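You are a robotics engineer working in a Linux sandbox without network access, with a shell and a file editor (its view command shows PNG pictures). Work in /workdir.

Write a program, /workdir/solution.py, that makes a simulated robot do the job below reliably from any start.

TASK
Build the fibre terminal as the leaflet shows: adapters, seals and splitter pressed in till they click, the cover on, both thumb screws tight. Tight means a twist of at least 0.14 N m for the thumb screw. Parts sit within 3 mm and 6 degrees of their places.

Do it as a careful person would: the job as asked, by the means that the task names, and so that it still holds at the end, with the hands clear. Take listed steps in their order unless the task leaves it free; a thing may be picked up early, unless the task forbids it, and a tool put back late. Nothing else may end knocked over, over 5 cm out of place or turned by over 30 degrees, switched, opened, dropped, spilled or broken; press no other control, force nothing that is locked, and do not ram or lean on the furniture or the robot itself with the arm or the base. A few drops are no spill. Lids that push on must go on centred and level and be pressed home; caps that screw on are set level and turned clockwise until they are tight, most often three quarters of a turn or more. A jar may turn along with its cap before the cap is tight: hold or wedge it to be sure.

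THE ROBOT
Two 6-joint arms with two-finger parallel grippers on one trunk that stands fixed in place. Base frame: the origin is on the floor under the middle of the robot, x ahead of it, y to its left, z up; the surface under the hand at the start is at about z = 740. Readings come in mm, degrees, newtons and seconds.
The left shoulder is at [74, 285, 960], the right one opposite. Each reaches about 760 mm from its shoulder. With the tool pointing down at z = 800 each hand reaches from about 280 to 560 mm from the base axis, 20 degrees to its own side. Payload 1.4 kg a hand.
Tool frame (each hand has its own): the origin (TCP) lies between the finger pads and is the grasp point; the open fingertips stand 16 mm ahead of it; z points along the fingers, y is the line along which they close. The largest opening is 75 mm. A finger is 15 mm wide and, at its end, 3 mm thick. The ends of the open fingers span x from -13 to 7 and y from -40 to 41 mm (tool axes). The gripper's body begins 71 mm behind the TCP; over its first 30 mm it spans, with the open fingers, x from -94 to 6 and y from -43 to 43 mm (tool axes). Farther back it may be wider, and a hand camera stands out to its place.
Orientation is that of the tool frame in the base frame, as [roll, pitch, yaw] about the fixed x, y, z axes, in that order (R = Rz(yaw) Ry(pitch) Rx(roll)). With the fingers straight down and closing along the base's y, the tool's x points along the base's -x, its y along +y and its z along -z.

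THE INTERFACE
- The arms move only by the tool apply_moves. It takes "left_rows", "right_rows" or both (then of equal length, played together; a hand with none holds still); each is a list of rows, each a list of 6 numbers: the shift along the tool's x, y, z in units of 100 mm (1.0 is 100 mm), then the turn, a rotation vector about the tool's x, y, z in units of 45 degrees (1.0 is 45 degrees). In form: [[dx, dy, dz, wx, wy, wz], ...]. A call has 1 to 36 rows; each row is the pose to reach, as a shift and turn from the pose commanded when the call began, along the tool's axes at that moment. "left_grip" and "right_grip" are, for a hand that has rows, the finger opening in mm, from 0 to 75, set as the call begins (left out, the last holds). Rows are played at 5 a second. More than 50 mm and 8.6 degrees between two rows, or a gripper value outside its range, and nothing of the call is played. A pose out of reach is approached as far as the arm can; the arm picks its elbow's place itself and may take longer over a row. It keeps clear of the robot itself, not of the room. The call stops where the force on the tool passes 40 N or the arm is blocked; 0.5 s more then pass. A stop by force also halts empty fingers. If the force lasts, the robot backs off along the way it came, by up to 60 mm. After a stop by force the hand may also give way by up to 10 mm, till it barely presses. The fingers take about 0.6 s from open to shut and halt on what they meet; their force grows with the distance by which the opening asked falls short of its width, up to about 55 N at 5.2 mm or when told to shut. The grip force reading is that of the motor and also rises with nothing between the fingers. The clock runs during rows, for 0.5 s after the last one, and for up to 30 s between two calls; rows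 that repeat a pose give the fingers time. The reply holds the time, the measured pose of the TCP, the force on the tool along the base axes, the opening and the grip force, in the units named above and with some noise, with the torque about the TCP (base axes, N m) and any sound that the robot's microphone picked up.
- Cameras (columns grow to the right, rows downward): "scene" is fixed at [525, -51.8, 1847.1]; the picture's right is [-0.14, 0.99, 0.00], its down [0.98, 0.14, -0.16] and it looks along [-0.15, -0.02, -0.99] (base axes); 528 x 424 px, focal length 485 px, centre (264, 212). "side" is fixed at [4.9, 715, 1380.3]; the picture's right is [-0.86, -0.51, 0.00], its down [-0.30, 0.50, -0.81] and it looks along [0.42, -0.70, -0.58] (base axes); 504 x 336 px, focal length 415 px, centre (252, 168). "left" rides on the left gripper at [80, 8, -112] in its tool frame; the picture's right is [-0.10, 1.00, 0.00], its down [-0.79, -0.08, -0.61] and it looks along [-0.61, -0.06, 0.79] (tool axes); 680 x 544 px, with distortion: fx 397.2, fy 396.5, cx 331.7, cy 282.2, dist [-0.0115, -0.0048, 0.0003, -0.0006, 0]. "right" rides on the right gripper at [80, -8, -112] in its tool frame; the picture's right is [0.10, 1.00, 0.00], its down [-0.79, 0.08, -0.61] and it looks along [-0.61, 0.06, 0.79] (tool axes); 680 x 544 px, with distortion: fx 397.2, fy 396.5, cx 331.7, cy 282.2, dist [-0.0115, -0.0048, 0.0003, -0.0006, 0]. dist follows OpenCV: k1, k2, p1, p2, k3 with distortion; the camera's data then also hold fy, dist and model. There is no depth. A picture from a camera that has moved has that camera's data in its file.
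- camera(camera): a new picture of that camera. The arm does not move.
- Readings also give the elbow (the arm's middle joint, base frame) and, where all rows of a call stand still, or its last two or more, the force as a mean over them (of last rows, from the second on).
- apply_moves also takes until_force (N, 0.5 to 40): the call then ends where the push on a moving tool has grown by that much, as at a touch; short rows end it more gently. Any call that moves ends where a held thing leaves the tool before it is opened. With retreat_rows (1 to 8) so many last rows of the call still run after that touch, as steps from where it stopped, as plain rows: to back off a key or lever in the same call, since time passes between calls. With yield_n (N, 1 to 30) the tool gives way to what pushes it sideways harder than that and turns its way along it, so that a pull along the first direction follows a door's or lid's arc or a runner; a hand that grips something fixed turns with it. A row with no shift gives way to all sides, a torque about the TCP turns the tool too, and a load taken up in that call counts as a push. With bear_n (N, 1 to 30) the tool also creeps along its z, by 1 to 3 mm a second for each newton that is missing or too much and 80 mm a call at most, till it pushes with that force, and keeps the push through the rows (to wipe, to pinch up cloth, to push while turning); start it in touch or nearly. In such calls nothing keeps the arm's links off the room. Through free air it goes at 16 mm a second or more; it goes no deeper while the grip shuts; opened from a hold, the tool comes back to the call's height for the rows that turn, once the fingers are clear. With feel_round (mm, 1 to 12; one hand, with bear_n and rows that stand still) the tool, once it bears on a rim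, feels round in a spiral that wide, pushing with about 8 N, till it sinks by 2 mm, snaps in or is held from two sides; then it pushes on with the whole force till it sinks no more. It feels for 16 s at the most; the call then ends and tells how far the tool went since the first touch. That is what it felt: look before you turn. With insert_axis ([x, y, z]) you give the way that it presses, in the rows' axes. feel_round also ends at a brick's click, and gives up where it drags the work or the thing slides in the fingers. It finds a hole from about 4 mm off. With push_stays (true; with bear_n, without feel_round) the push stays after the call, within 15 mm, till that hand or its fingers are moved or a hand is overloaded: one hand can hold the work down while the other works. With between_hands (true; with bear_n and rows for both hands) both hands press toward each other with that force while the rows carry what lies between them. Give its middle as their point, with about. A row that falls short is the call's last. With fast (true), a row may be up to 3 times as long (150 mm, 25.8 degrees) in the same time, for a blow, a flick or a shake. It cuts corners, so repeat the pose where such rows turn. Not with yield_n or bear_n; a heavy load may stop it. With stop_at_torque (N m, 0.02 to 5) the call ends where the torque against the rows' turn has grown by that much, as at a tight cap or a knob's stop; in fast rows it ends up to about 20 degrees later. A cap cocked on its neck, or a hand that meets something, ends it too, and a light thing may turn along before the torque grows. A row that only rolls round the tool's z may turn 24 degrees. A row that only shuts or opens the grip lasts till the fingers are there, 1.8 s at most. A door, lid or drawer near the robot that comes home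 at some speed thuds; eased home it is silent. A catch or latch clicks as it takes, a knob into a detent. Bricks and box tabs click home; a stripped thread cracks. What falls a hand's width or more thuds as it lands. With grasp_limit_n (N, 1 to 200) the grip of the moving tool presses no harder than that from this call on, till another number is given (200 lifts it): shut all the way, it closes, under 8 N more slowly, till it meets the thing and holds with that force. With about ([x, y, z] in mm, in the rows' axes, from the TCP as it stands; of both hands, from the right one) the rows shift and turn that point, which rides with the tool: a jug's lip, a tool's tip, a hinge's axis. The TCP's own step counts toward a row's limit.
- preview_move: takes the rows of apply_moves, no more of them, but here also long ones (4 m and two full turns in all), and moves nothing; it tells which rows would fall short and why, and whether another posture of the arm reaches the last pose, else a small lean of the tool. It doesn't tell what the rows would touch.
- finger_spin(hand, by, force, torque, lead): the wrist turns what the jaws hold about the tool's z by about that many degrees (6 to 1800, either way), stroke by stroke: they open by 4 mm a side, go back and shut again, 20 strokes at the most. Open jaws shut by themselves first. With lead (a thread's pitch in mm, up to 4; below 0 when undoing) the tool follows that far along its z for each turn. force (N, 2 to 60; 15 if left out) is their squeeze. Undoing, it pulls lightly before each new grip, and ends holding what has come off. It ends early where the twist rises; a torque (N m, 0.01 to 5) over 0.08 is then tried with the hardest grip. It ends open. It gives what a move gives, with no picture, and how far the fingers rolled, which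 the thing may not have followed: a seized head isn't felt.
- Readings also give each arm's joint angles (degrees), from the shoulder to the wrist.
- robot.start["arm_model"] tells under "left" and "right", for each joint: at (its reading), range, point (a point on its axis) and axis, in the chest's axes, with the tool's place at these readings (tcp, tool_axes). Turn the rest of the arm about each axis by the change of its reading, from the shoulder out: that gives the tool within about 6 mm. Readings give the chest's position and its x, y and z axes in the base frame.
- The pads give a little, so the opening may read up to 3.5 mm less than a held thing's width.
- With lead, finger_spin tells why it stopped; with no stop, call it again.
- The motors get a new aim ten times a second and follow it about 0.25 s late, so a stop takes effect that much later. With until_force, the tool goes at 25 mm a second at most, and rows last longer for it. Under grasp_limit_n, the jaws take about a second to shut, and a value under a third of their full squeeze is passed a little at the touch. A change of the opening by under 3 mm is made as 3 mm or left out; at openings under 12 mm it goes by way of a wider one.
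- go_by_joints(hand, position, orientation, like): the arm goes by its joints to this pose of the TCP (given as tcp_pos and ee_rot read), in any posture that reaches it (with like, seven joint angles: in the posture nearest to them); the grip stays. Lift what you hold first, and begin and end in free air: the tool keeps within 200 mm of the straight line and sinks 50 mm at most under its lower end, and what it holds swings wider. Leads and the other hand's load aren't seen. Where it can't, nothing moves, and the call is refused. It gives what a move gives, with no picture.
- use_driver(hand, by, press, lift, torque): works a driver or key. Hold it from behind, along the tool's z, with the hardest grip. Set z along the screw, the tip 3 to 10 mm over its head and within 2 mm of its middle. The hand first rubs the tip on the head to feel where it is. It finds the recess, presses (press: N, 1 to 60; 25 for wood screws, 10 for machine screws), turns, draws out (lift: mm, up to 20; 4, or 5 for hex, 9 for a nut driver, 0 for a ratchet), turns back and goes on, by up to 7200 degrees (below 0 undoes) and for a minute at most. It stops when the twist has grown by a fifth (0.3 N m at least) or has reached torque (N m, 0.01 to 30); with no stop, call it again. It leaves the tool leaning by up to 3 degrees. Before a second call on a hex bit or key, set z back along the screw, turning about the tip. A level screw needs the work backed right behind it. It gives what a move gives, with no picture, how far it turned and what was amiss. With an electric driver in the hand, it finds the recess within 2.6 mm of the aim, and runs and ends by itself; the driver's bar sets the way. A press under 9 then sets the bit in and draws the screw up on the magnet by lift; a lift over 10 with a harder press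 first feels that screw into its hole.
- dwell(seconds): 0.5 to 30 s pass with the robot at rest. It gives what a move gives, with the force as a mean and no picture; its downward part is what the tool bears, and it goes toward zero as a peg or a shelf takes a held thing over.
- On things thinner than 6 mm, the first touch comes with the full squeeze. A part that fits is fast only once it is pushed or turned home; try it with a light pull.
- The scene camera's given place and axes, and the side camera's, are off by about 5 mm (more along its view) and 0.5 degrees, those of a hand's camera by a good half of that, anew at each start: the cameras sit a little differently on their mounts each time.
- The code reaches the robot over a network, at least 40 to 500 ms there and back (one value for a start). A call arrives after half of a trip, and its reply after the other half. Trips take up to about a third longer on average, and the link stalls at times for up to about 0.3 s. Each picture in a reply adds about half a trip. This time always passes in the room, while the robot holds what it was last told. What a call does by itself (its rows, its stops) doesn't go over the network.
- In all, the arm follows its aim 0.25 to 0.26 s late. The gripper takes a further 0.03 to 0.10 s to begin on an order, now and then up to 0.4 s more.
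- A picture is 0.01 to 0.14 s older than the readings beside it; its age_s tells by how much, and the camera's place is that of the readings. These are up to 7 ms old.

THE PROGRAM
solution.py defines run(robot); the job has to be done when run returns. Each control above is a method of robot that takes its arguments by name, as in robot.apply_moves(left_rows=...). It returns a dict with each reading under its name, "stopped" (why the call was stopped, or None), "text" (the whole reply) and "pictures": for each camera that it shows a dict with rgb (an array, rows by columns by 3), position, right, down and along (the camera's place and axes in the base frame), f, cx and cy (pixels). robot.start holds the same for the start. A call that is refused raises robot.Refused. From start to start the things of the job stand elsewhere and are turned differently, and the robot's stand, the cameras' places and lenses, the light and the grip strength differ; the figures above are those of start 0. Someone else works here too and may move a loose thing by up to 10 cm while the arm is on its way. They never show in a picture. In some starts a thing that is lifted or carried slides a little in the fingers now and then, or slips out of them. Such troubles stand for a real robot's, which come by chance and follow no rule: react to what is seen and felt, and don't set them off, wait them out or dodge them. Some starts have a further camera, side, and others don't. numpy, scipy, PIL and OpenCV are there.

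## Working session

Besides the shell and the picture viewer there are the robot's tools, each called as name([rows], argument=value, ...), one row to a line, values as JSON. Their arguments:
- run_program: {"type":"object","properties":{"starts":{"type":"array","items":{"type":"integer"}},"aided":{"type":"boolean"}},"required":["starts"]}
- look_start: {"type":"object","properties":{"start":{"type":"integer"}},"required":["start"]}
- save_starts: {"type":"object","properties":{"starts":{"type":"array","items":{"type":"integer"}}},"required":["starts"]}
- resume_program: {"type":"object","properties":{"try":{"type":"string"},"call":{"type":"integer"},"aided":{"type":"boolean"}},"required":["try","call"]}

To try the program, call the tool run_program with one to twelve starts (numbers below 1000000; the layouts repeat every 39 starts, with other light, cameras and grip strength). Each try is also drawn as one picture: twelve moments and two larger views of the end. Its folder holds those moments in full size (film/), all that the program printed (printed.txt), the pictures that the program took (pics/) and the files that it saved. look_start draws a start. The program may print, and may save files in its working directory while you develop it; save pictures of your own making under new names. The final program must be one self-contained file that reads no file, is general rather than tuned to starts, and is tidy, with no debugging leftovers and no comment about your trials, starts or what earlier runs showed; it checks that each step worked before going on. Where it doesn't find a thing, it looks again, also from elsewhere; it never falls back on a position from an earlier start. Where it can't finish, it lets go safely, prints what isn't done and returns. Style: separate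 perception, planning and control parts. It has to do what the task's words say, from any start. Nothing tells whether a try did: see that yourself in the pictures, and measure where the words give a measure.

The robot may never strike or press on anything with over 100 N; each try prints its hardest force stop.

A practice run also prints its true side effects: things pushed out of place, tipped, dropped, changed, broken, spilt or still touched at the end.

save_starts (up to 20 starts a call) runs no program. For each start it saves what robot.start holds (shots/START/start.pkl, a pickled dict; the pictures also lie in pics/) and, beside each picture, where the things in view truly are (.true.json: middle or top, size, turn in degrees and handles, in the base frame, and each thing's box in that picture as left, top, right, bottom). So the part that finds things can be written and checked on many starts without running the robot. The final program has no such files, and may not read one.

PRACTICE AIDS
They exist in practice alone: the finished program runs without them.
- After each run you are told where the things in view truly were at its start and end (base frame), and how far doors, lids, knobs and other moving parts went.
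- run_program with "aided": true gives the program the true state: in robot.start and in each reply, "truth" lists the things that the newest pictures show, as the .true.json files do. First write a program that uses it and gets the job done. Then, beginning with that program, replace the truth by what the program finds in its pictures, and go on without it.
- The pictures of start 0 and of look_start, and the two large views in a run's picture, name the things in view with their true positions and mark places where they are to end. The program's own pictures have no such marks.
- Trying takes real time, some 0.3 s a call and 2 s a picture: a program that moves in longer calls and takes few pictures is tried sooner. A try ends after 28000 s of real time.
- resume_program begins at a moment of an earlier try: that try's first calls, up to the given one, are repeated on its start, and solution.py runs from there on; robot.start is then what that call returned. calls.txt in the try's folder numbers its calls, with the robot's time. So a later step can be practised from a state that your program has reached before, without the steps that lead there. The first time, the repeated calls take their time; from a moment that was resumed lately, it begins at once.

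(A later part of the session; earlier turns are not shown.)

```bash
cd /workdir && ls -la . src dev tmp
```

```text
.:
total 48
drwxr-xr-x  9 agent agent 4096 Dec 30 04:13 .
drwxr-xr-x 22 root  root  4096 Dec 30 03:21 ..
drwxr-xr-x  3 agent agent 4096 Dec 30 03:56 dev
drwxr-xr-x  2 agent agent 4096 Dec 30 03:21 pics
drwxr-xr-x 21 agent agent 4096 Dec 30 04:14 runs
drwxr-xr-x 42 agent agent 4096 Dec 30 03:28 shots
-rw-r--r--  1 agent agent 1231 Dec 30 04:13 solution.py
drwxr-xr-x  2 agent agent 4096 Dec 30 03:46 src
drwxr-xr-x  3 agent agent 4096 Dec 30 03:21 start0
drwxr-xr-x  2 agent agent 4096 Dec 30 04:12 tmp
-rw-r--r--  1 agent agent 1484 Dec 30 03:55 tools_common.py

dev:
total 36
drwxr-xr-x 3 agent agent 4096 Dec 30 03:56 .
drwxr-xr-x 9 agent agent 4096 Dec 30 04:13 ..
drwxr-xr-x 2 agent agent 4096 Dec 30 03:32 __pycache__
-rw-r--r-- 1 agent agent 3698 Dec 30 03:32 base.py
-rw-r--r-- 1 agent agent  189 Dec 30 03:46 load.py
-rw-r--r-- 1 agent agent 7801 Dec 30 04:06 models.py
-rw-r--r-- 1 agent agent 2794 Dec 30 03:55 pfit.py
-rw-r--r-- 1 agent agent 1596 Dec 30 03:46 viz.py

src:
total 32
drwxr-xr-x 2 agent agent  4096 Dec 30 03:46 .
drwxr-xr-x 9 agent agent  4096 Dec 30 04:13 ..
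-rw-r--r-- 1 agent agent  2706 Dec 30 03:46 a_geometry.py
-rw-r--r-- 1 agent agent  7174 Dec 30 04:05 b_shape.py
-rw-r--r-- 1 agent agent 10814 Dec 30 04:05 c_edges.py

tmp:
total 13308
drwxr-xr-x 2 agent agent    4096 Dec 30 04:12 .
drwxr-xr-x 9 agent agent    4096 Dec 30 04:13 ..
-rw-r--r-- 1 agent agent  237250 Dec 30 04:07 a.png
-rw-r--r-- 1 agent agent    1588 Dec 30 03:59 a1.py
-rw-r--r-- 1 agent agent    2633 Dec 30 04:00 a2.py
-rw-r--r-- 1 agent agent  178294 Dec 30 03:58 armdata.pkl
-rw-r--r-- 1 agent agent 2495614 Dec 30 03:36 b.png
-rw-r--r-- 1 agent agent    1215 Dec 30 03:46 c1.py
-rw-r--r-- 1 agent agent    2635 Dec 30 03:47 c2.py
-rw-r--r-- 1 agent agent    1315 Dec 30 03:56 c3.py
-rw-r--r-- 1 agent agent     901 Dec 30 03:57 c4.py
-rw-r--r-- 1 agent agent    1621 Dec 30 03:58 c5.py
-rw-r--r-- 1 agent agent     946 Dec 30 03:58 caseP.pkl
-rw-r--r-- 1 agent agent  161357 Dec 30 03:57 caseitems.pkl
-rw-r--r-- 1 agent agent    1307 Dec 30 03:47 casepose.pkl
-rw-r--r-- 1 agent agent     870 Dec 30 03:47 f1.py
-rw-r--r-- 1 agent agent    1132 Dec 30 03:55 f2.py
-rw-r--r-- 1 agent agent    2661 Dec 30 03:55 f3.py
-rw-r--r-- 1 agent agent     859 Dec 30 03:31 k.py
-rw-r--r-- 1 agent agent    1325 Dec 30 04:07 l1.py
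-rw-r--r-- 1 agent agent 3058665 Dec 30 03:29 m0.png
-rw-r--r-- 1 agent agent 3202123 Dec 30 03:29 m12.png
-rw-r--r-- 1 agent agent 3076016 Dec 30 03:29 m24.png
-rw-r--r-- 1 agent agent 1089262 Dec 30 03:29 m36.png
-rw-r--r-- 1 agent agent   13413 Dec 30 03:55 mounts.pkl
-rw-r--r-- 1 agent agent    3257 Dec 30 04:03 p1.py
-rw-r--r-- 1 agent agent     588 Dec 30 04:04 p2.py
-rw-r--r-- 1 agent agent    1033 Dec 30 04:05 p3.py
-rw-r--r-- 1 agent agent     389 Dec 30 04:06 p4.py
-rw-r--r-- 1 agent agent     786 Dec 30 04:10 s1.py
-rw-r--r-- 1 agent agent     904 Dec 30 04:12 s2.py
-rw-r--r-- 1 agent agent     889 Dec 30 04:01 v1.py
-rw-r--r-- 1 agent agent     319 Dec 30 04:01 v2.py
-rw-r--r-- 1 agent agent     625 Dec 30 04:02 v3.py
```

```bash
cd /workdir && cat src/a_geometry.py src/b_shape.py
```

```text
import itertools
from dataclasses import dataclass, field

import cv2
import numpy as np
from scipy.optimize import least_squares
from scipy.spatial.transform import Rotation

# =============================================================================
# Geometry. Poses are 4 x 4 matrices, in mm; angles are in degrees.
# =============================================================================

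X, Y, Z = np.eye(3)


def unit(v):
    v = np.asarray(v, float)
    return v / np.maximum(np.linalg.norm(v, axis=-1, keepdims=True), 1e-12)


def frame(rotation=None, origin=(0, 0, 0)):
    pose = np.eye(4)
    if rotation is not None:
        pose[:3, :3] = rotation
    pose[:3, 3] = origin
    return pose


def shift(x=0.0, y=0.0, z=0.0):
    return frame(None, (x, y, z))


def turn(axis, angle):
    """Pose of a turn about the x (0), y (1) or z (2) axis."""
    c, s = np.cos(np.radians(angle)), np.sin(np.radians(angle))
    i, j = (axis + 1) % 3, (axis + 2) % 3
    pose = np.eye(4)
    pose[i, i], pose[i, j], pose[j, i], pose[j, j] = c, -s, s, c
    return pose


def planar(x, y, z, yaw):
    return shift(x, y, z) @ turn(2, yaw)


def inverse(pose):
    return frame(pose[:3, :3].T, -pose[:3, :3].T @ pose[:3, 3])


def carry(pose, points):
    return np.asarray(points, float) @ pose[:3, :3].T + pose[:3, 3]


def from_twist(twist):
    """Pose from three shifts and a rotation vector."""
    return frame(cv2.Rodrigues(np.radians(np.asarray(twist[3:], float)))[0], twist[:3])


def to_twist(pose):
    return np.r_[pose[:3, 3], Rotation.from_matrix(pose[:3, :3]).as_rotvec(degrees=True)]


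def twist_map(pose):
    """Matrix that takes a small twist in the frame `pose` into the parent frame."""
    rot, p = pose[:3, :3], pose[:3, 3]
    lever = np.radians(np.cross(p, rot.T).T)
    return np.block([[rot, lever], [np.zeros((3, 3)), rot]])


def spread(sigmas, about=None):
    """Covariance of a twist with these deviations, given in the frame `about`."""
    cov = np.diag(np.square(np.asarray(sigmas, float)))
    if about is None:
        return cov
    jac = twist_map(about)
    return jac @ cov @ jac.T


def blend(a, b, share):
    return a @ from_twist(to_twist(inverse(a) @ b) * share)


def gap(a, b):
    """Distance and angle between two poses."""
    twist = to_twist(inverse(a) @ b)
    return np.linalg.norm(twist[:3]), np.linalg.norm(twist[3:])


def heading(vector):
    return np.degrees(np.arctan2(vector[1], vector[0]))


def wrap(angle, period=360.0):
    return (angle + period / 2) % period - period / 2


def angle_between(a, b):
    return np.degrees(np.arccos(np.clip(unit(a) @ unit(b), -1, 1)))


def raised(pose, height):
    return shift(z=height) @ pose
# =============================================================================
# Shapes: edges to look for, and the solids that hide them
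# =============================================================================

TABLE_COLOUR = (145, 148, 156)


class Shape:
    """Edge samples of a thing in its own frame.

    by_hue: only changes of hue count. creases: edges between two faces in view count.
    hollow: edges that are seen against the thing's own inside count.
    """

    def __init__(self, colour, spacing, by_hue=False, creases=True, hollow=False):
        self.colour, self.spacing = colour, spacing
        self.by_hue, self.creases, self.hollow = by_hue, creases, hollow
        self.runs, self.boxes, self.rods, self.outlines = [], [], [], []
        self.table = None

    def _add(self, points, *columns):
        columns = [np.broadcast_to(np.asarray(c, float), points.shape) for c in columns]
        self.runs.append(np.stack([points, *columns]))

    def _edge(self, points, tangents, normal_a, normal_b):
        cos = np.sum(normal_a * normal_b, -1, keepdims=True)
        self._add(points, tangents, normal_a, normal_b, unit(cos * normal_a - normal_b),
                  unit(cos * normal_b - normal_a), self.colour, self.colour)

    def _line(self, start, end):
        start, end = np.array(start, float), np.array(end, float)
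        count = max(1, round(np.linalg.norm(end - start) / self.spacing))
        return start + np.outer((np.arange(count) + 0.5) / count, end - start), unit(end - start)

    def _round(self, radius):
        count = 4 * max(3, round(radius * 1.6 / self.spacing))
        angles = (np.arange(count) + 0.5) * 2 * np.pi / count
        return np.c_[np.cos(angles), np.sin(angles), np.zeros(count)]

    def crease(self, start, end, normal_a, normal_b):
        """A straight convex edge between two faces."""
        self._edge(*self._line(start, end), unit(normal_a), unit(normal_b))

    def rim(self, corners, height, outward=1):
        """The edges of a top face along an anticlockwise path; outward is -1 round an opening."""
        for a, b in zip(corners, corners[1:]):
            self.crease((*a, height), (*b, height), Z, outward * unit([b[1] - a[1], a[0] - b[0], 0]))

    def border(self, corners, height, inside, outside):
        """A change of colour on a top face, round an anticlockwise path."""
        for a, b in zip(corners, corners[1:]):
            points, tangent = self._line((*a, height), (*b, height))
            self._add(points, tangent, Z, Z, np.cross(Z, tangent), -np.cross(Z, tangent), inside, outside)

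    def circle(self, x, y, height, radius, outward=1):
        """The round edge of a top face; outward is -1 round an opening."""
        radial = self._round(radius)
        self._edge(np.array([x, y, height]) + radius * radial, np.cross(Z, radial), Z, outward * radial)

    def spot(self, face, radius, inside, outside):
        """A round change of colour about the z axis of the frame `face`."""
        radial, normal = self._round(radius) @ face[:3, :3].T, face[:3, 2]
        self._add(face[:3, 3] + radius * radial, np.cross(normal, radial), normal, normal,
                  -radial, radial, inside, outside)

    def solid(self, low, high):
        self.boxes.append((low, high))

    def rod(self, x, y, bottom, top, radius):
        self.rods.append((x, y, bottom, top, radius))

    def prism(self, layers):
        """A convex solid with its edges, from upright rectangles (z, x0, y0, x1, y1), lowest first."""
        rings = [np.array([(*corner, z) for corner in rectangle(*box)], float) for z, *box in layers]
        sides = [unit(np.cross(low[1:] - low[:-1], high[:-1] - low[:-1])) for low, high in zip(rings, rings[1:])]
        faces = [np.tile(-Z, (4, 1)), *sides, np.tile(Z, (4, 1))]
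        for level, k in itertools.product(range(len(rings)), range(4)):
            self.crease(rings[level][k], rings[level][k + 1], faces[level + 1][k], faces[level][k])
            if level:
                self.crease(rings[level - 1][k], rings[level][k], faces[level][k], faces[level][k - 1])
        self.solid(np.min(rings, (0, 1)), np.max(rings, (0, 1)))

    def block(self, low, high):
        self.prism([(z, *low[:2], *high[:2]) for z in (low[2], high[2])])

    def lathe(self, profile, x=0.0, y=0.0):
        """A convex round solid with its edges, from (radius, z) pairs, lowest first."""
        slopes = [(0, -1), *((b[1] - a[1], a[0] - b[0]) for a, b in zip(profile, profile[1:])), (0, 1)]
        for (radius, z), below, above in zip(profile, slopes, slopes[1:]):
            radial = self._round(radius)
            normals = [unit(out * radial + up * Z) for out, up in (above, below)]
            self._edge(np.array([x, y, z]) + radius * radial, np.cross(Z, radial), *normals)
        for (radius, bottom), (next_radius, top) in zip(profile, profile[1:]):
            self.rod(x, y, bottom, top, min(radius, next_radius))
            if radius == next_radius:
                self.outlines.append((x, y, bottom, top, radius))

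    def samples(self, eye):
        """Points, tangents, both faces' normals, both inward directions and both colours."""
        if self.table is None:
            self.table = np.concatenate(self.runs, 1)
        parts = [self.table]
        for x, y, bottom, top, radius in self.outlines:
            away = np.array([eye[0] - x, eye[1] - y, 0])
            cos = min(radius / max(np.linalg.norm(away), 1e-6), 1.0)
            for side in (-1, 1):
                radial = cos * unit(away) + side * np.sqrt(1 - cos ** 2) * np.cross(Z, unit(away))
                points = self._line((x, y, bottom), (x, y, top))[0] + radius * radial
                columns = (Z, unit(away), -unit(away), -radial, -radial, self.colour, self.colour)
                parts.append(np.stack([points, *(np.broadcast_to(c, points.shape) for c in columns)]))
        return np.concatenate(parts, 1)

    def blocks(self, points, rays, skin=0.25):
        """Which rays from these points run into the shape's own solids."""
        rays = np.where(np.abs(rays) < 1e-6, 1e-6, rays)
        hit = np.zeros(len(points), bool)
        if self.boxes:
            boxes = np.array(self.boxes, float)
            a = (boxes[:, 0] + skin - points[:, None]) / rays[:, None]
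            b = (boxes[:, 1] - skin - points[:, None]) / rays[:, None]
            hit |= np.any(np.maximum(np.minimum(a, b).max(2), 1.0) < np.maximum(a, b).min(2), 1)
        for x, y, bottom, top, radius in self.rods:
            offset, flat = points[:, :2] - [x, y], np.sum(rays[:, :2] ** 2, 1)
            nearest = -np.sum(offset * rays[:, :2], 1) / flat
            inside = nearest ** 2 - (np.sum(offset ** 2, 1) - (radius - skin) ** 2) / flat
            half = np.sqrt(np.maximum(inside, 0))
            a, b = (bottom + skin - points[:, 2]) / rays[:, 2], (top - skin - points[:, 2]) / rays[:, 2]
            enter = np.maximum(np.maximum(nearest - half, np.minimum(a, b)), 1.0)
            hit |= enter < np.minimum(nearest + half, np.maximum(a, b))
        return hit


def rectangle(x0, y0, x1, y1):
    return [(x0, y0), (x1, y0), (x1, y1), (x0, y1), (x0, y0)]
```

```bash
cd /workdir && cat src/c_edges.py dev/base.py dev/load.py tools_common.py
```

```text
# =============================================================================
# Perception: fitting edge models to pictures
# =============================================================================


class View:
    """One picture with its lens, and a mask of what the hand hides in it."""

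    def __init__(self, picture):
        self.rgb = np.asarray(picture["rgb"], np.float32)
        self.smooth = cv2.GaussianBlur(self.rgb, (0, 0), 0.6)
        self.focal = np.array([picture["f"], picture.get("fy", picture["f"])], float)
        self.centre = np.array([picture["cx"], picture["cy"]], float) - 0.5
        self.lens = np.array(picture.get("dist", np.zeros(5)), float)
        axes = np.column_stack([picture["right"], picture["down"], picture["along"]])
        u, _, vt = np.linalg.svd(axes)
        self.read_pose = frame(u @ vt, picture["position"])
        self.pose = self.read_pose
        self.hidden = np.zeros(self.rgb.shape[:2], np.uint8)

    def project(self, points):
        """Pixels of points given in the camera's frame."""
        xy = points[..., :2] / np.maximum(points[..., 2:], 1.0)
        x, y = xy[..., 0], xy[..., 1]
        r2 = np.minimum(x * x + y * y, 3.0)
        k1, k2, p1, p2, k3 = self.lens
        radial = 1 + r2 * (k1 + r2 * (k2 + r2 * k3))
        bent = np.stack([x * radial + 2 * p1 * x * y + p2 * (r2 + 2 * x * x),
                         y * radial + p1 * (r2 + 2 * y * y) + 2 * p2 * x * y], -1)
        return bent * self.focal + self.centre

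    def pixels(self, points):
        """Pixels of points given in the base frame."""
        return self.project(carry(inverse(self.pose), points))

    def on_level(self, pixels, height):
        """Where the rays through these pixels meet a level plane."""
        matrix = np.array([[self.focal[0], 0, self.centre[0]], [0, self.focal[1], self.centre[1]], [0, 0, 1]])
        flat = cv2.undistortPoints(np.asarray(pixels, float).reshape(-1, 1, 2), matrix, self.lens)[:, 0]
        rays = np.c_[flat, np.ones(len(flat))] @ self.pose[:3, :3].T
        reach = (height - self.pose[2, 3]) / np.minimum(rays[:, 2], -1e-3)
        return self.pose[:3, 3] + rays * reach[:, None]

    def hide(self, points, border=3, mask=None):
        """Mask the convex outline of points given in the camera's frame."""
        mask = self.hidden if mask is None else mask
        hull = cv2.convexHull(np.clip(self.project(points), -3000, 3000).round().astype(np.int32))
        cv2.fillConvexPoly(mask, hull, 1)
        if border:
            cv2.polylines(mask, [hull], True, 1, 2 * border + 1)

    def shows(self, pixels, mask=None, border=4):
        mask = self.hidden if mask is None else mask
        rows, cols = mask.shape
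        inside = np.all((pixels >= border) & (pixels < [cols - border, rows - border]), -1)
        at = np.clip(pixels.round().astype(int), 0, [cols - 1, rows - 1])
        return inside & (mask[at[..., 1], at[..., 0]] == 0)

    def colours(self, pixels):
        grid = np.asarray(pixels, np.float32).reshape(len(pixels), -1, 2)
        found = cv2.remap(self.smooth, grid, None, cv2.INTER_LINEAR, borderMode=cv2.BORDER_REPLICATE)
        return found.reshape(*np.shape(pixels)[:-1], 3)


@dataclass
class Edges:
    """Edge samples of a shape as one camera sees them."""
    points: np.ndarray
    tangents: np.ndarray
    inward: np.ndarray
    contrast: np.ndarray
    index: np.ndarray

    def only(self, keep):
        return Edges(*(a[keep] for a in (self.points, self.tangents, self.inward, self.contrast, self.index)))

    def in_picture(self, view, pose):
        """Points in the camera's frame, their pixels, and the normals toward each edge's own face."""
        points = carry(pose, self.points)
        pixels = view.project(points)
        along = unit(view.project(points + 0.2 * self.tangents @ pose[:3, :3].T) - pixels)
        normals = np.c_[-along[:, 1], along[:, 0]]
        side = view.project(points + 0.2 * self.inward @ pose[:3, :3].T) - pixels
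        return points, pixels, normals * np.where(np.sum(side * normals, 1) < 0, -1, 1)[:, None]


def visible_edges(view, shape, pose, mask=None):
    """The edges of `shape` at `pose` (in the camera's frame) that show, with the colour step due at each."""
    eye = inverse(pose)[:3, 3]
    up = pose[:3, :3].T @ view.pose[2, :3]
    points, tangents, normal_a, normal_b, inward_a, inward_b, colour_a, colour_b = shape.samples(eye)
    sight = unit(eye - points)
    facing_a, facing_b = np.sum(normal_a * sight, 1), np.sum(normal_b * sight, 1)
    front_a, front_b = facing_a > 0, facing_b > 0
    lit_a = colour_a * (0.68 + 0.32 * normal_a @ up)[:, None]
    lit_b = colour_b * (0.68 + 0.32 * normal_b @ up)[:, None]
    own = np.where(front_a[:, None], lit_a, lit_b)
    other = np.where((front_a & front_b)[:, None], lit_b, TABLE_COLOUR)
    inward = np.where(front_a[:, None], inward_a, inward_b)
    step = own - other
    if shape.by_hue:
        step -= step.mean(1, keepdims=True)
    grazing = front_a & front_b & (np.minimum(facing_a, facing_b) < 0.12)
    keep = (front_a | front_b) & ~grazing & (np.linalg.norm(step, axis=1) > 7)
    if not shape.creases:
        keep &= (front_a != front_b) | np.all(normal_a == normal_b, 1)
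    keep &= np.abs(np.sum(tangents * sight, 1)) < 0.95
    in_camera = carry(pose, points)
    keep &= (in_camera[:, 2] > 30) & view.shows(view.project(in_camera), mask)
    keep[keep] = ~shape.blocks(points[keep], sight[keep])
    if not shape.hollow:
        outline = keep & (front_a != front_b)
        keep[outline] = ~shape.blocks(points[outline], -sight[outline])
    return Edges(points, tangents, inward, unit(step), np.arange(len(points))).only(keep)


def edge_responses(view, pixels, normals, contrast, offsets):
    """Strength of the due colour step at offsets along each normal, in [0, 1), and its raw size."""
    along = np.c_[normals[:, 1], -normals[:, 0]]
    line = pixels[:, None] + offsets[None, :, None] * normals[:, None]
    colours = sum(view.colours(line + k * along[:, None]) for k in (-1.2, 0, 1.2)) / 3
    slope = np.gradient(np.einsum("nkc,nc->nk", colours, contrast), offsets, axis=1)
    relative = np.maximum(slope, 0) / (colours.mean(2) + 25)
    return relative / (relative + 0.025), slope


def match_edges(view, pixels, normals, contrast, reach):
    """Offset along each normal to the likeliest edge within `reach` pixels, and its strength."""
    offsets = np.arange(-np.ceil(reach) - 1, np.ceil(reach) + 1.1, 0.5)
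    strength, slope = edge_responses(view, pixels, normals, contrast, offsets)
    peak = (slope[:, 1:-1] >= slope[:, :-2]) & (slope[:, 1:-1] > slope[:, 2:])
    nearness = np.exp(-0.5 * (offsets[1:-1] / (0.6 * reach + 0.5)) ** 2)
    merit = peak * strength[:, 1:-1] ** 2 * nearness
    best, rows = merit.argmax(1) + 1, np.arange(len(pixels))
    before, at, after = (slope[rows, best + k] for k in (-1, 0, 1))
    fine = np.clip(0.5 * (before - after) / np.minimum(before - 2 * at + after, -1e-6), -0.5, 0.5)
    return offsets[best] + 0.5 * fine, np.where(merit.max(1) > 0, strength[rows, best], 0)


def edge_jacobian(view, pose, edges, points, normals):
    """How far each edge moves along its normal per unit of the shape's own twist."""
    lens = np.c_[normals * view.focal, -np.sum(normals * view.focal * points[:, :2], 1) / points[:, 2]]
    by_shift = (lens / points[:, 2:]) @ pose[:3, :3]
    return np.c_[by_shift, np.radians(np.cross(edges.points, by_shift))]


@dataclass
class Fit:
    pose: np.ndarray
    cov: np.ndarray
    quality: float
    count: int


def refine(view, shape, start, prior, cov, reaches=(4, 2.5, 1.5, 1.5), mask=None):
    """Pull the shape's pose from `start` onto the picture's edges, held by the prior and its covariance."""
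    pose, belief = start, np.linalg.inv(cov)
    for reach in reaches:
        edges = visible_edges(view, shape, pose, mask)
        if len(edges.points) < 12:
            return Fit(prior, cov, 0.0, 0)
        _, pixels, normals = edges.in_picture(view, pose)
        offsets, strength = match_edges(view, pixels, normals, edges.contrast, reach)
        found = pixels + offsets[:, None] * normals
        noise = 0.35 * np.sqrt(max(len(pixels) / 25, 1))
        for _ in range(4):
            points = carry(pose, edges.points)
            miss = np.sum((found - view.project(points)) * normals, 1)
            weight = strength ** 2 / (1 + (miss / (0.35 * reach)) ** 2) / noise ** 2
            jac = edge_jacobian(view, pose, edges, points, normals)
            info = jac.T @ (jac * weight[:, None]) + belief
            pull = jac.T @ (weight * miss) - belief @ to_twist(inverse(prior) @ pose)
            pose = pose @ from_twist(np.linalg.solve(info, pull))
    quality = np.mean(np.minimum(strength / 0.5, 1) * np.exp(-0.5 * (miss / 0.8) ** 2))
    return Fit(pose, np.linalg.inv(info), float(quality), len(miss))


def slide(view, shape, pose, reach, mask=None, keep=1):
    """The best few poses that shift the shape in the picture by up to `reach` pixels, with their scores."""
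    edges = visible_edges(view, shape, pose, mask)
    if len(edges.points) < 12:
        return []
    edges = edges.only(np.linspace(0, len(edges.points) - 1, min(len(edges.points), 220)).astype(int))
    _, pixels, normals = edges.in_picture(view, pose)
    span = int(np.ceil(reach * 1.42)) + 1
    strength, _ = edge_responses(view, pixels, normals, edges.contrast, np.arange(-span, span + 1.0))
    strength = cv2.dilate(strength.astype(np.float32), np.ones((1, 3), np.uint8))
    steps = np.arange(-reach, reach + 0.1, 1.0 if reach < 15 else 2.0)
    moves = np.stack(np.meshgrid(steps, steps), -1)
    across = (moves @ normals.T).round().astype(int) + span
    score = strength[np.arange(len(pixels)), across].mean(-1).astype(np.float32)
    tops = np.argwhere(score >= cv2.dilate(score, np.ones((5, 5), np.uint8)))
    tops = sorted(map(tuple, tops), key=lambda at: -score[at])[:keep]
    middle = carry(pose, edges.points.mean(0))
    found = []
    for at in tops:
        target = middle + np.r_[moves[at] / view.focal * middle[2], 0]
        swing = np.degrees(np.cross(unit(middle), unit(target)))
        found.append((float(score[at]), from_twist(np.r_[0, 0, 0, swing]) @ pose))
    return found


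def search(view, shape, guesses, cov, reach, mask=None, tries=3):
    """Best fit from any of the guessed poses, each of which may be `reach` pixels off."""
    starts = [(score, pose, guess) for guess in guesses
              for score, pose in slide(view, shape, guess, reach, mask, tries)]
    starts.sort(key=lambda start: -start[0])
    fits = [refine(view, shape, pose, guess, cov, (6, 4, 2.5, 1.5, 1.5), mask) for _, pose, guess in starts[:tries]]
    return max(fits, key=lambda fit: fit.quality, default=Fit(guesses[0], cov, 0.0, 0))
import numpy as np, pickle, os
from scipy.spatial.transform import Rotation as Rot
def Rm(rpy): return Rot.from_euler('xyz',rpy,degrees=True).as_matrix()
def rpy(R): return Rot.from_matrix(R).as_euler('xyz',degrees=True)
def rx(a): c,s=np.cos(np.radians(a)),np.sin(np.radians(a)); return np.array([[1,0,0],[0,c,-s],[0,s,c]])
def ry(a): c,s=np.cos(np.radians(a)),np.sin(np.radians(a)); return np.array([[c,0,s],[0,1,0],[-s,0,c]])
def rz(a): c,s=np.cos(np.radians(a)),np.sin(np.radians(a)); return np.array([[c,-s,0],[s,c,0],[0,0,1]])
DOWN=np.diag([-1.,1,-1])
def down(yaw=0,pitch=0,roll=0):
    """pitch>0: fingers point forward (away from the camera side)"""
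    return rz(yaw)@rx(roll)@ry(-pitch)@DOWN
SIGN={'left':-1,'right':1}
def fk(h,q):
    s=SIGN[h]; p=np.array([60,-300.*s,960]); R=rz(s*q[0])
    p=p+R@[20,0,0]; R=R@ry(q[1]); p=p+R@[0,0,264]; R=R@ry(q[3]-90); p=p+R@[245,0,60]
    R=R@ry(q[4]-90); p=p+R@[0,0,-74]; R=R@rx(-s*(q[5]-90))@rz(-s*q[6]); p=p+R@[-44,0,-166.3]
    return p,R@DOWN
def ik(h,p,R):
    s=SIGN[h]; W=np.array(p,float)-R@[44,0,166.3]-[60,-300.*s,960]
    th=np.degrees(np.arctan2(W[1],W[0])); M=rz(-th)@R@DOWN
    a,b,c=Rot.from_matrix(M).as_euler('YXZ',degrees=True)
    w=rz(-th)@W-ry(a)@[0,0,-74]-[20,0,0]; d=np.hypot(w[0],w[2]); L2=np.hypot(245,60)
    ce=(d*d-264**2-L2**2)/(2*264*L2)
    if abs(ce)>1: return None
    e=np.degrees(np.arccos(ce))
    q2=np.degrees(np.arctan2(w[0],w[2])-np.arctan2(L2*np.sin(np.radians(e)),264+L2*ce))
    q4=e+np.degrees(np.arctan2(60,245))
    return np.array([s*th,q2,0,q4,a+180-q2-q4,90-s*b,-s*c])
LO=np.array([-148,-88,-1e3,2,-88,2,-118]);HI=np.array([173,118,1e3,175,88,178,118])
def margin(h,p,R):
    q=ik(h,p,R)
    if q is None: return -99
    return min((q-LO).min(),(HI-q).min(),q[3]-20)
class Arm:
    def __init__(s,robot,h,log):
        s.r=robot;s.h=h;s.log=log
        s.p=np.array(robot.start[h+'_tcp_pos'],float);s.R=Rm(robot.start[h+'_ee_rot']);s.o=robot.start
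    def rows(s,poses):
        return [list(s.R.T@(np.array(p,float)-s.p)/100)+list(Rot.from_matrix(s.R.T@R).as_rotvec(degrees=True)/45) for p,R in poses]
    def play(s,poses,grip=None,quiet=False,**kw):
        a={s.h+'_rows':s.rows(poses)}
        if grip is not None:a[s.h+'_grip']=grip
        o=s.r.apply_moves(**a,**kw); s.o=o
        s.p=np.array(poses[-1][0],float);s.R=poses[-1][1]
        if not quiet: s.show(o)
        return o
    def show(s,o):
        h=s.h; e=np.array(o[h+'_tcp_pos'])-s.p
        print(h[0],o['time_s'],'cmd',np.round(s.p,1),'err',np.round(e,1),np.round(Rot.from_matrix(Rm(o[h+'_ee_rot'])@s.R.T).as_rotvec(degrees=True),1),'q',o[h+'_joint angles'],'F',o[h+'_force'],'w',o[h+'_grip_width'],o[h+'_grasp_force'],o['stopped'] or '',o.get('sound',''))
    def go(s,p,R,grip=None,hold=2,step=35,**kw):
        p=np.array(p,float)
        if margin(s.h,p,R)<0: print('UNREACHABLE',p,ik(s.h,p,R)); return
        w=Rot.from_matrix(s.R.T@R).as_rotvec(degrees=True)
        n=int(max(1,np.ceil(np.linalg.norm(p-s.p)/step),np.ceil(np.linalg.norm(w)/8)))
        poses=[(s.p+(p-s.p)*min(k,n)/n,s.R@Rot.from_rotvec(w*min(k,n)/n,degrees=True).as_matrix()) for k in range(1,n+1+hold)]
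        return s.play(poses,grip,**kw)
    def joints(s,p,R):
        q=ik(s.h,p,R)
        if margin(s.h,p,R)<0: print('UNREACHABLE',p,q); return
        o=s.r.go_by_joints(hand=s.h,position=list(map(float,p)),orientation=list(rpy(R)),like=list(q)); s.o=o
        s.p=np.array(p,float);s.R=R; s.show(o); return o
    def pic(s,tag):
        o=s.r.camera(camera=s.h); P=o['pictures'][s.h]
        pickle.dump(dict(pic=P,read={k:v for k,v in s.o.items() if k!='pictures'},truth=o.get('truth'),hand=s.h),open('%s.pkl'%tag,'wb'))
        return P
import glob,sys
sys.path.insert(0,'/workdir')
def load(ns,names):
    for n in names:
        for f in sorted(glob.glob('/workdir/src/%s*.py'%n)): exec(compile(open(f).read(),f,'exec'),ns)
import json,pickle,glob,os
import numpy as np, cv2
def truth(s):
    things=[]
    for f in sorted(glob.glob('shots/%d/pics/*.true.json'%s)):
        for t in json.load(open(f))['things']:
            if not any(u['name']==t['name'] and u['centre']==t['centre'] for u in things): things.append(t)
    return things
def start(s): return pickle.load(open('shots/%d/start.pkl'%s,'rb'))
def montage(ims,cols,scale=1.0):
    ims=[cv2.resize(i,None,fx=scale,fy=scale,interpolation=cv2.INTER_AREA if scale<1 else cv2.INTER_CUBIC) for i in ims]
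    h=max(i.shape[0] for i in ims); w=max(i.shape[1] for i in ims)
    rows=(len(ims)+cols-1)//cols
    out=np.zeros((rows*h,cols*w,3),np.uint8)
    for k,i in enumerate(ims):
        out[(k//cols)*h:(k//cols)*h+i.shape[0],(k%cols)*w:(k%cols)*w+i.shape[1]]=i
    return out
def shot(run,tag): return pickle.load(open((glob.glob('/workdir/runs/%s/%s.pkl'%(run,tag))+glob.glob('/workdir/runs/%s*/%s.pkl'%(run,tag)))[0],'rb'))
def bgr(d): return np.ascontiguousarray(d['pic']['rgb'][:,:,::-1])
def gamma(im,g): return (255*(im/255.)**g).astype(np.uint8)
def crop(im,c,r,s):
    M=np.array([[s,0,r*s-c[0]*s],[0,s,r*s-c[1]*s]],float)
    return cv2.warpAffine(im,M,(int(2*r*s),int(2*r*s)),flags=cv2.INTER_CUBIC)
def centre_of(d,name,k=0):
    b=[t for t in d['truth'] if t['name']==name][k]
    P=d['pic'];v=np.array(b['centre'])-P['position']
    return np.array([P['cx']+P['f']*v@P['right']/(v@P['along']),P['cy']+P['f']*v@P['down']/(v@P['along'])])
```

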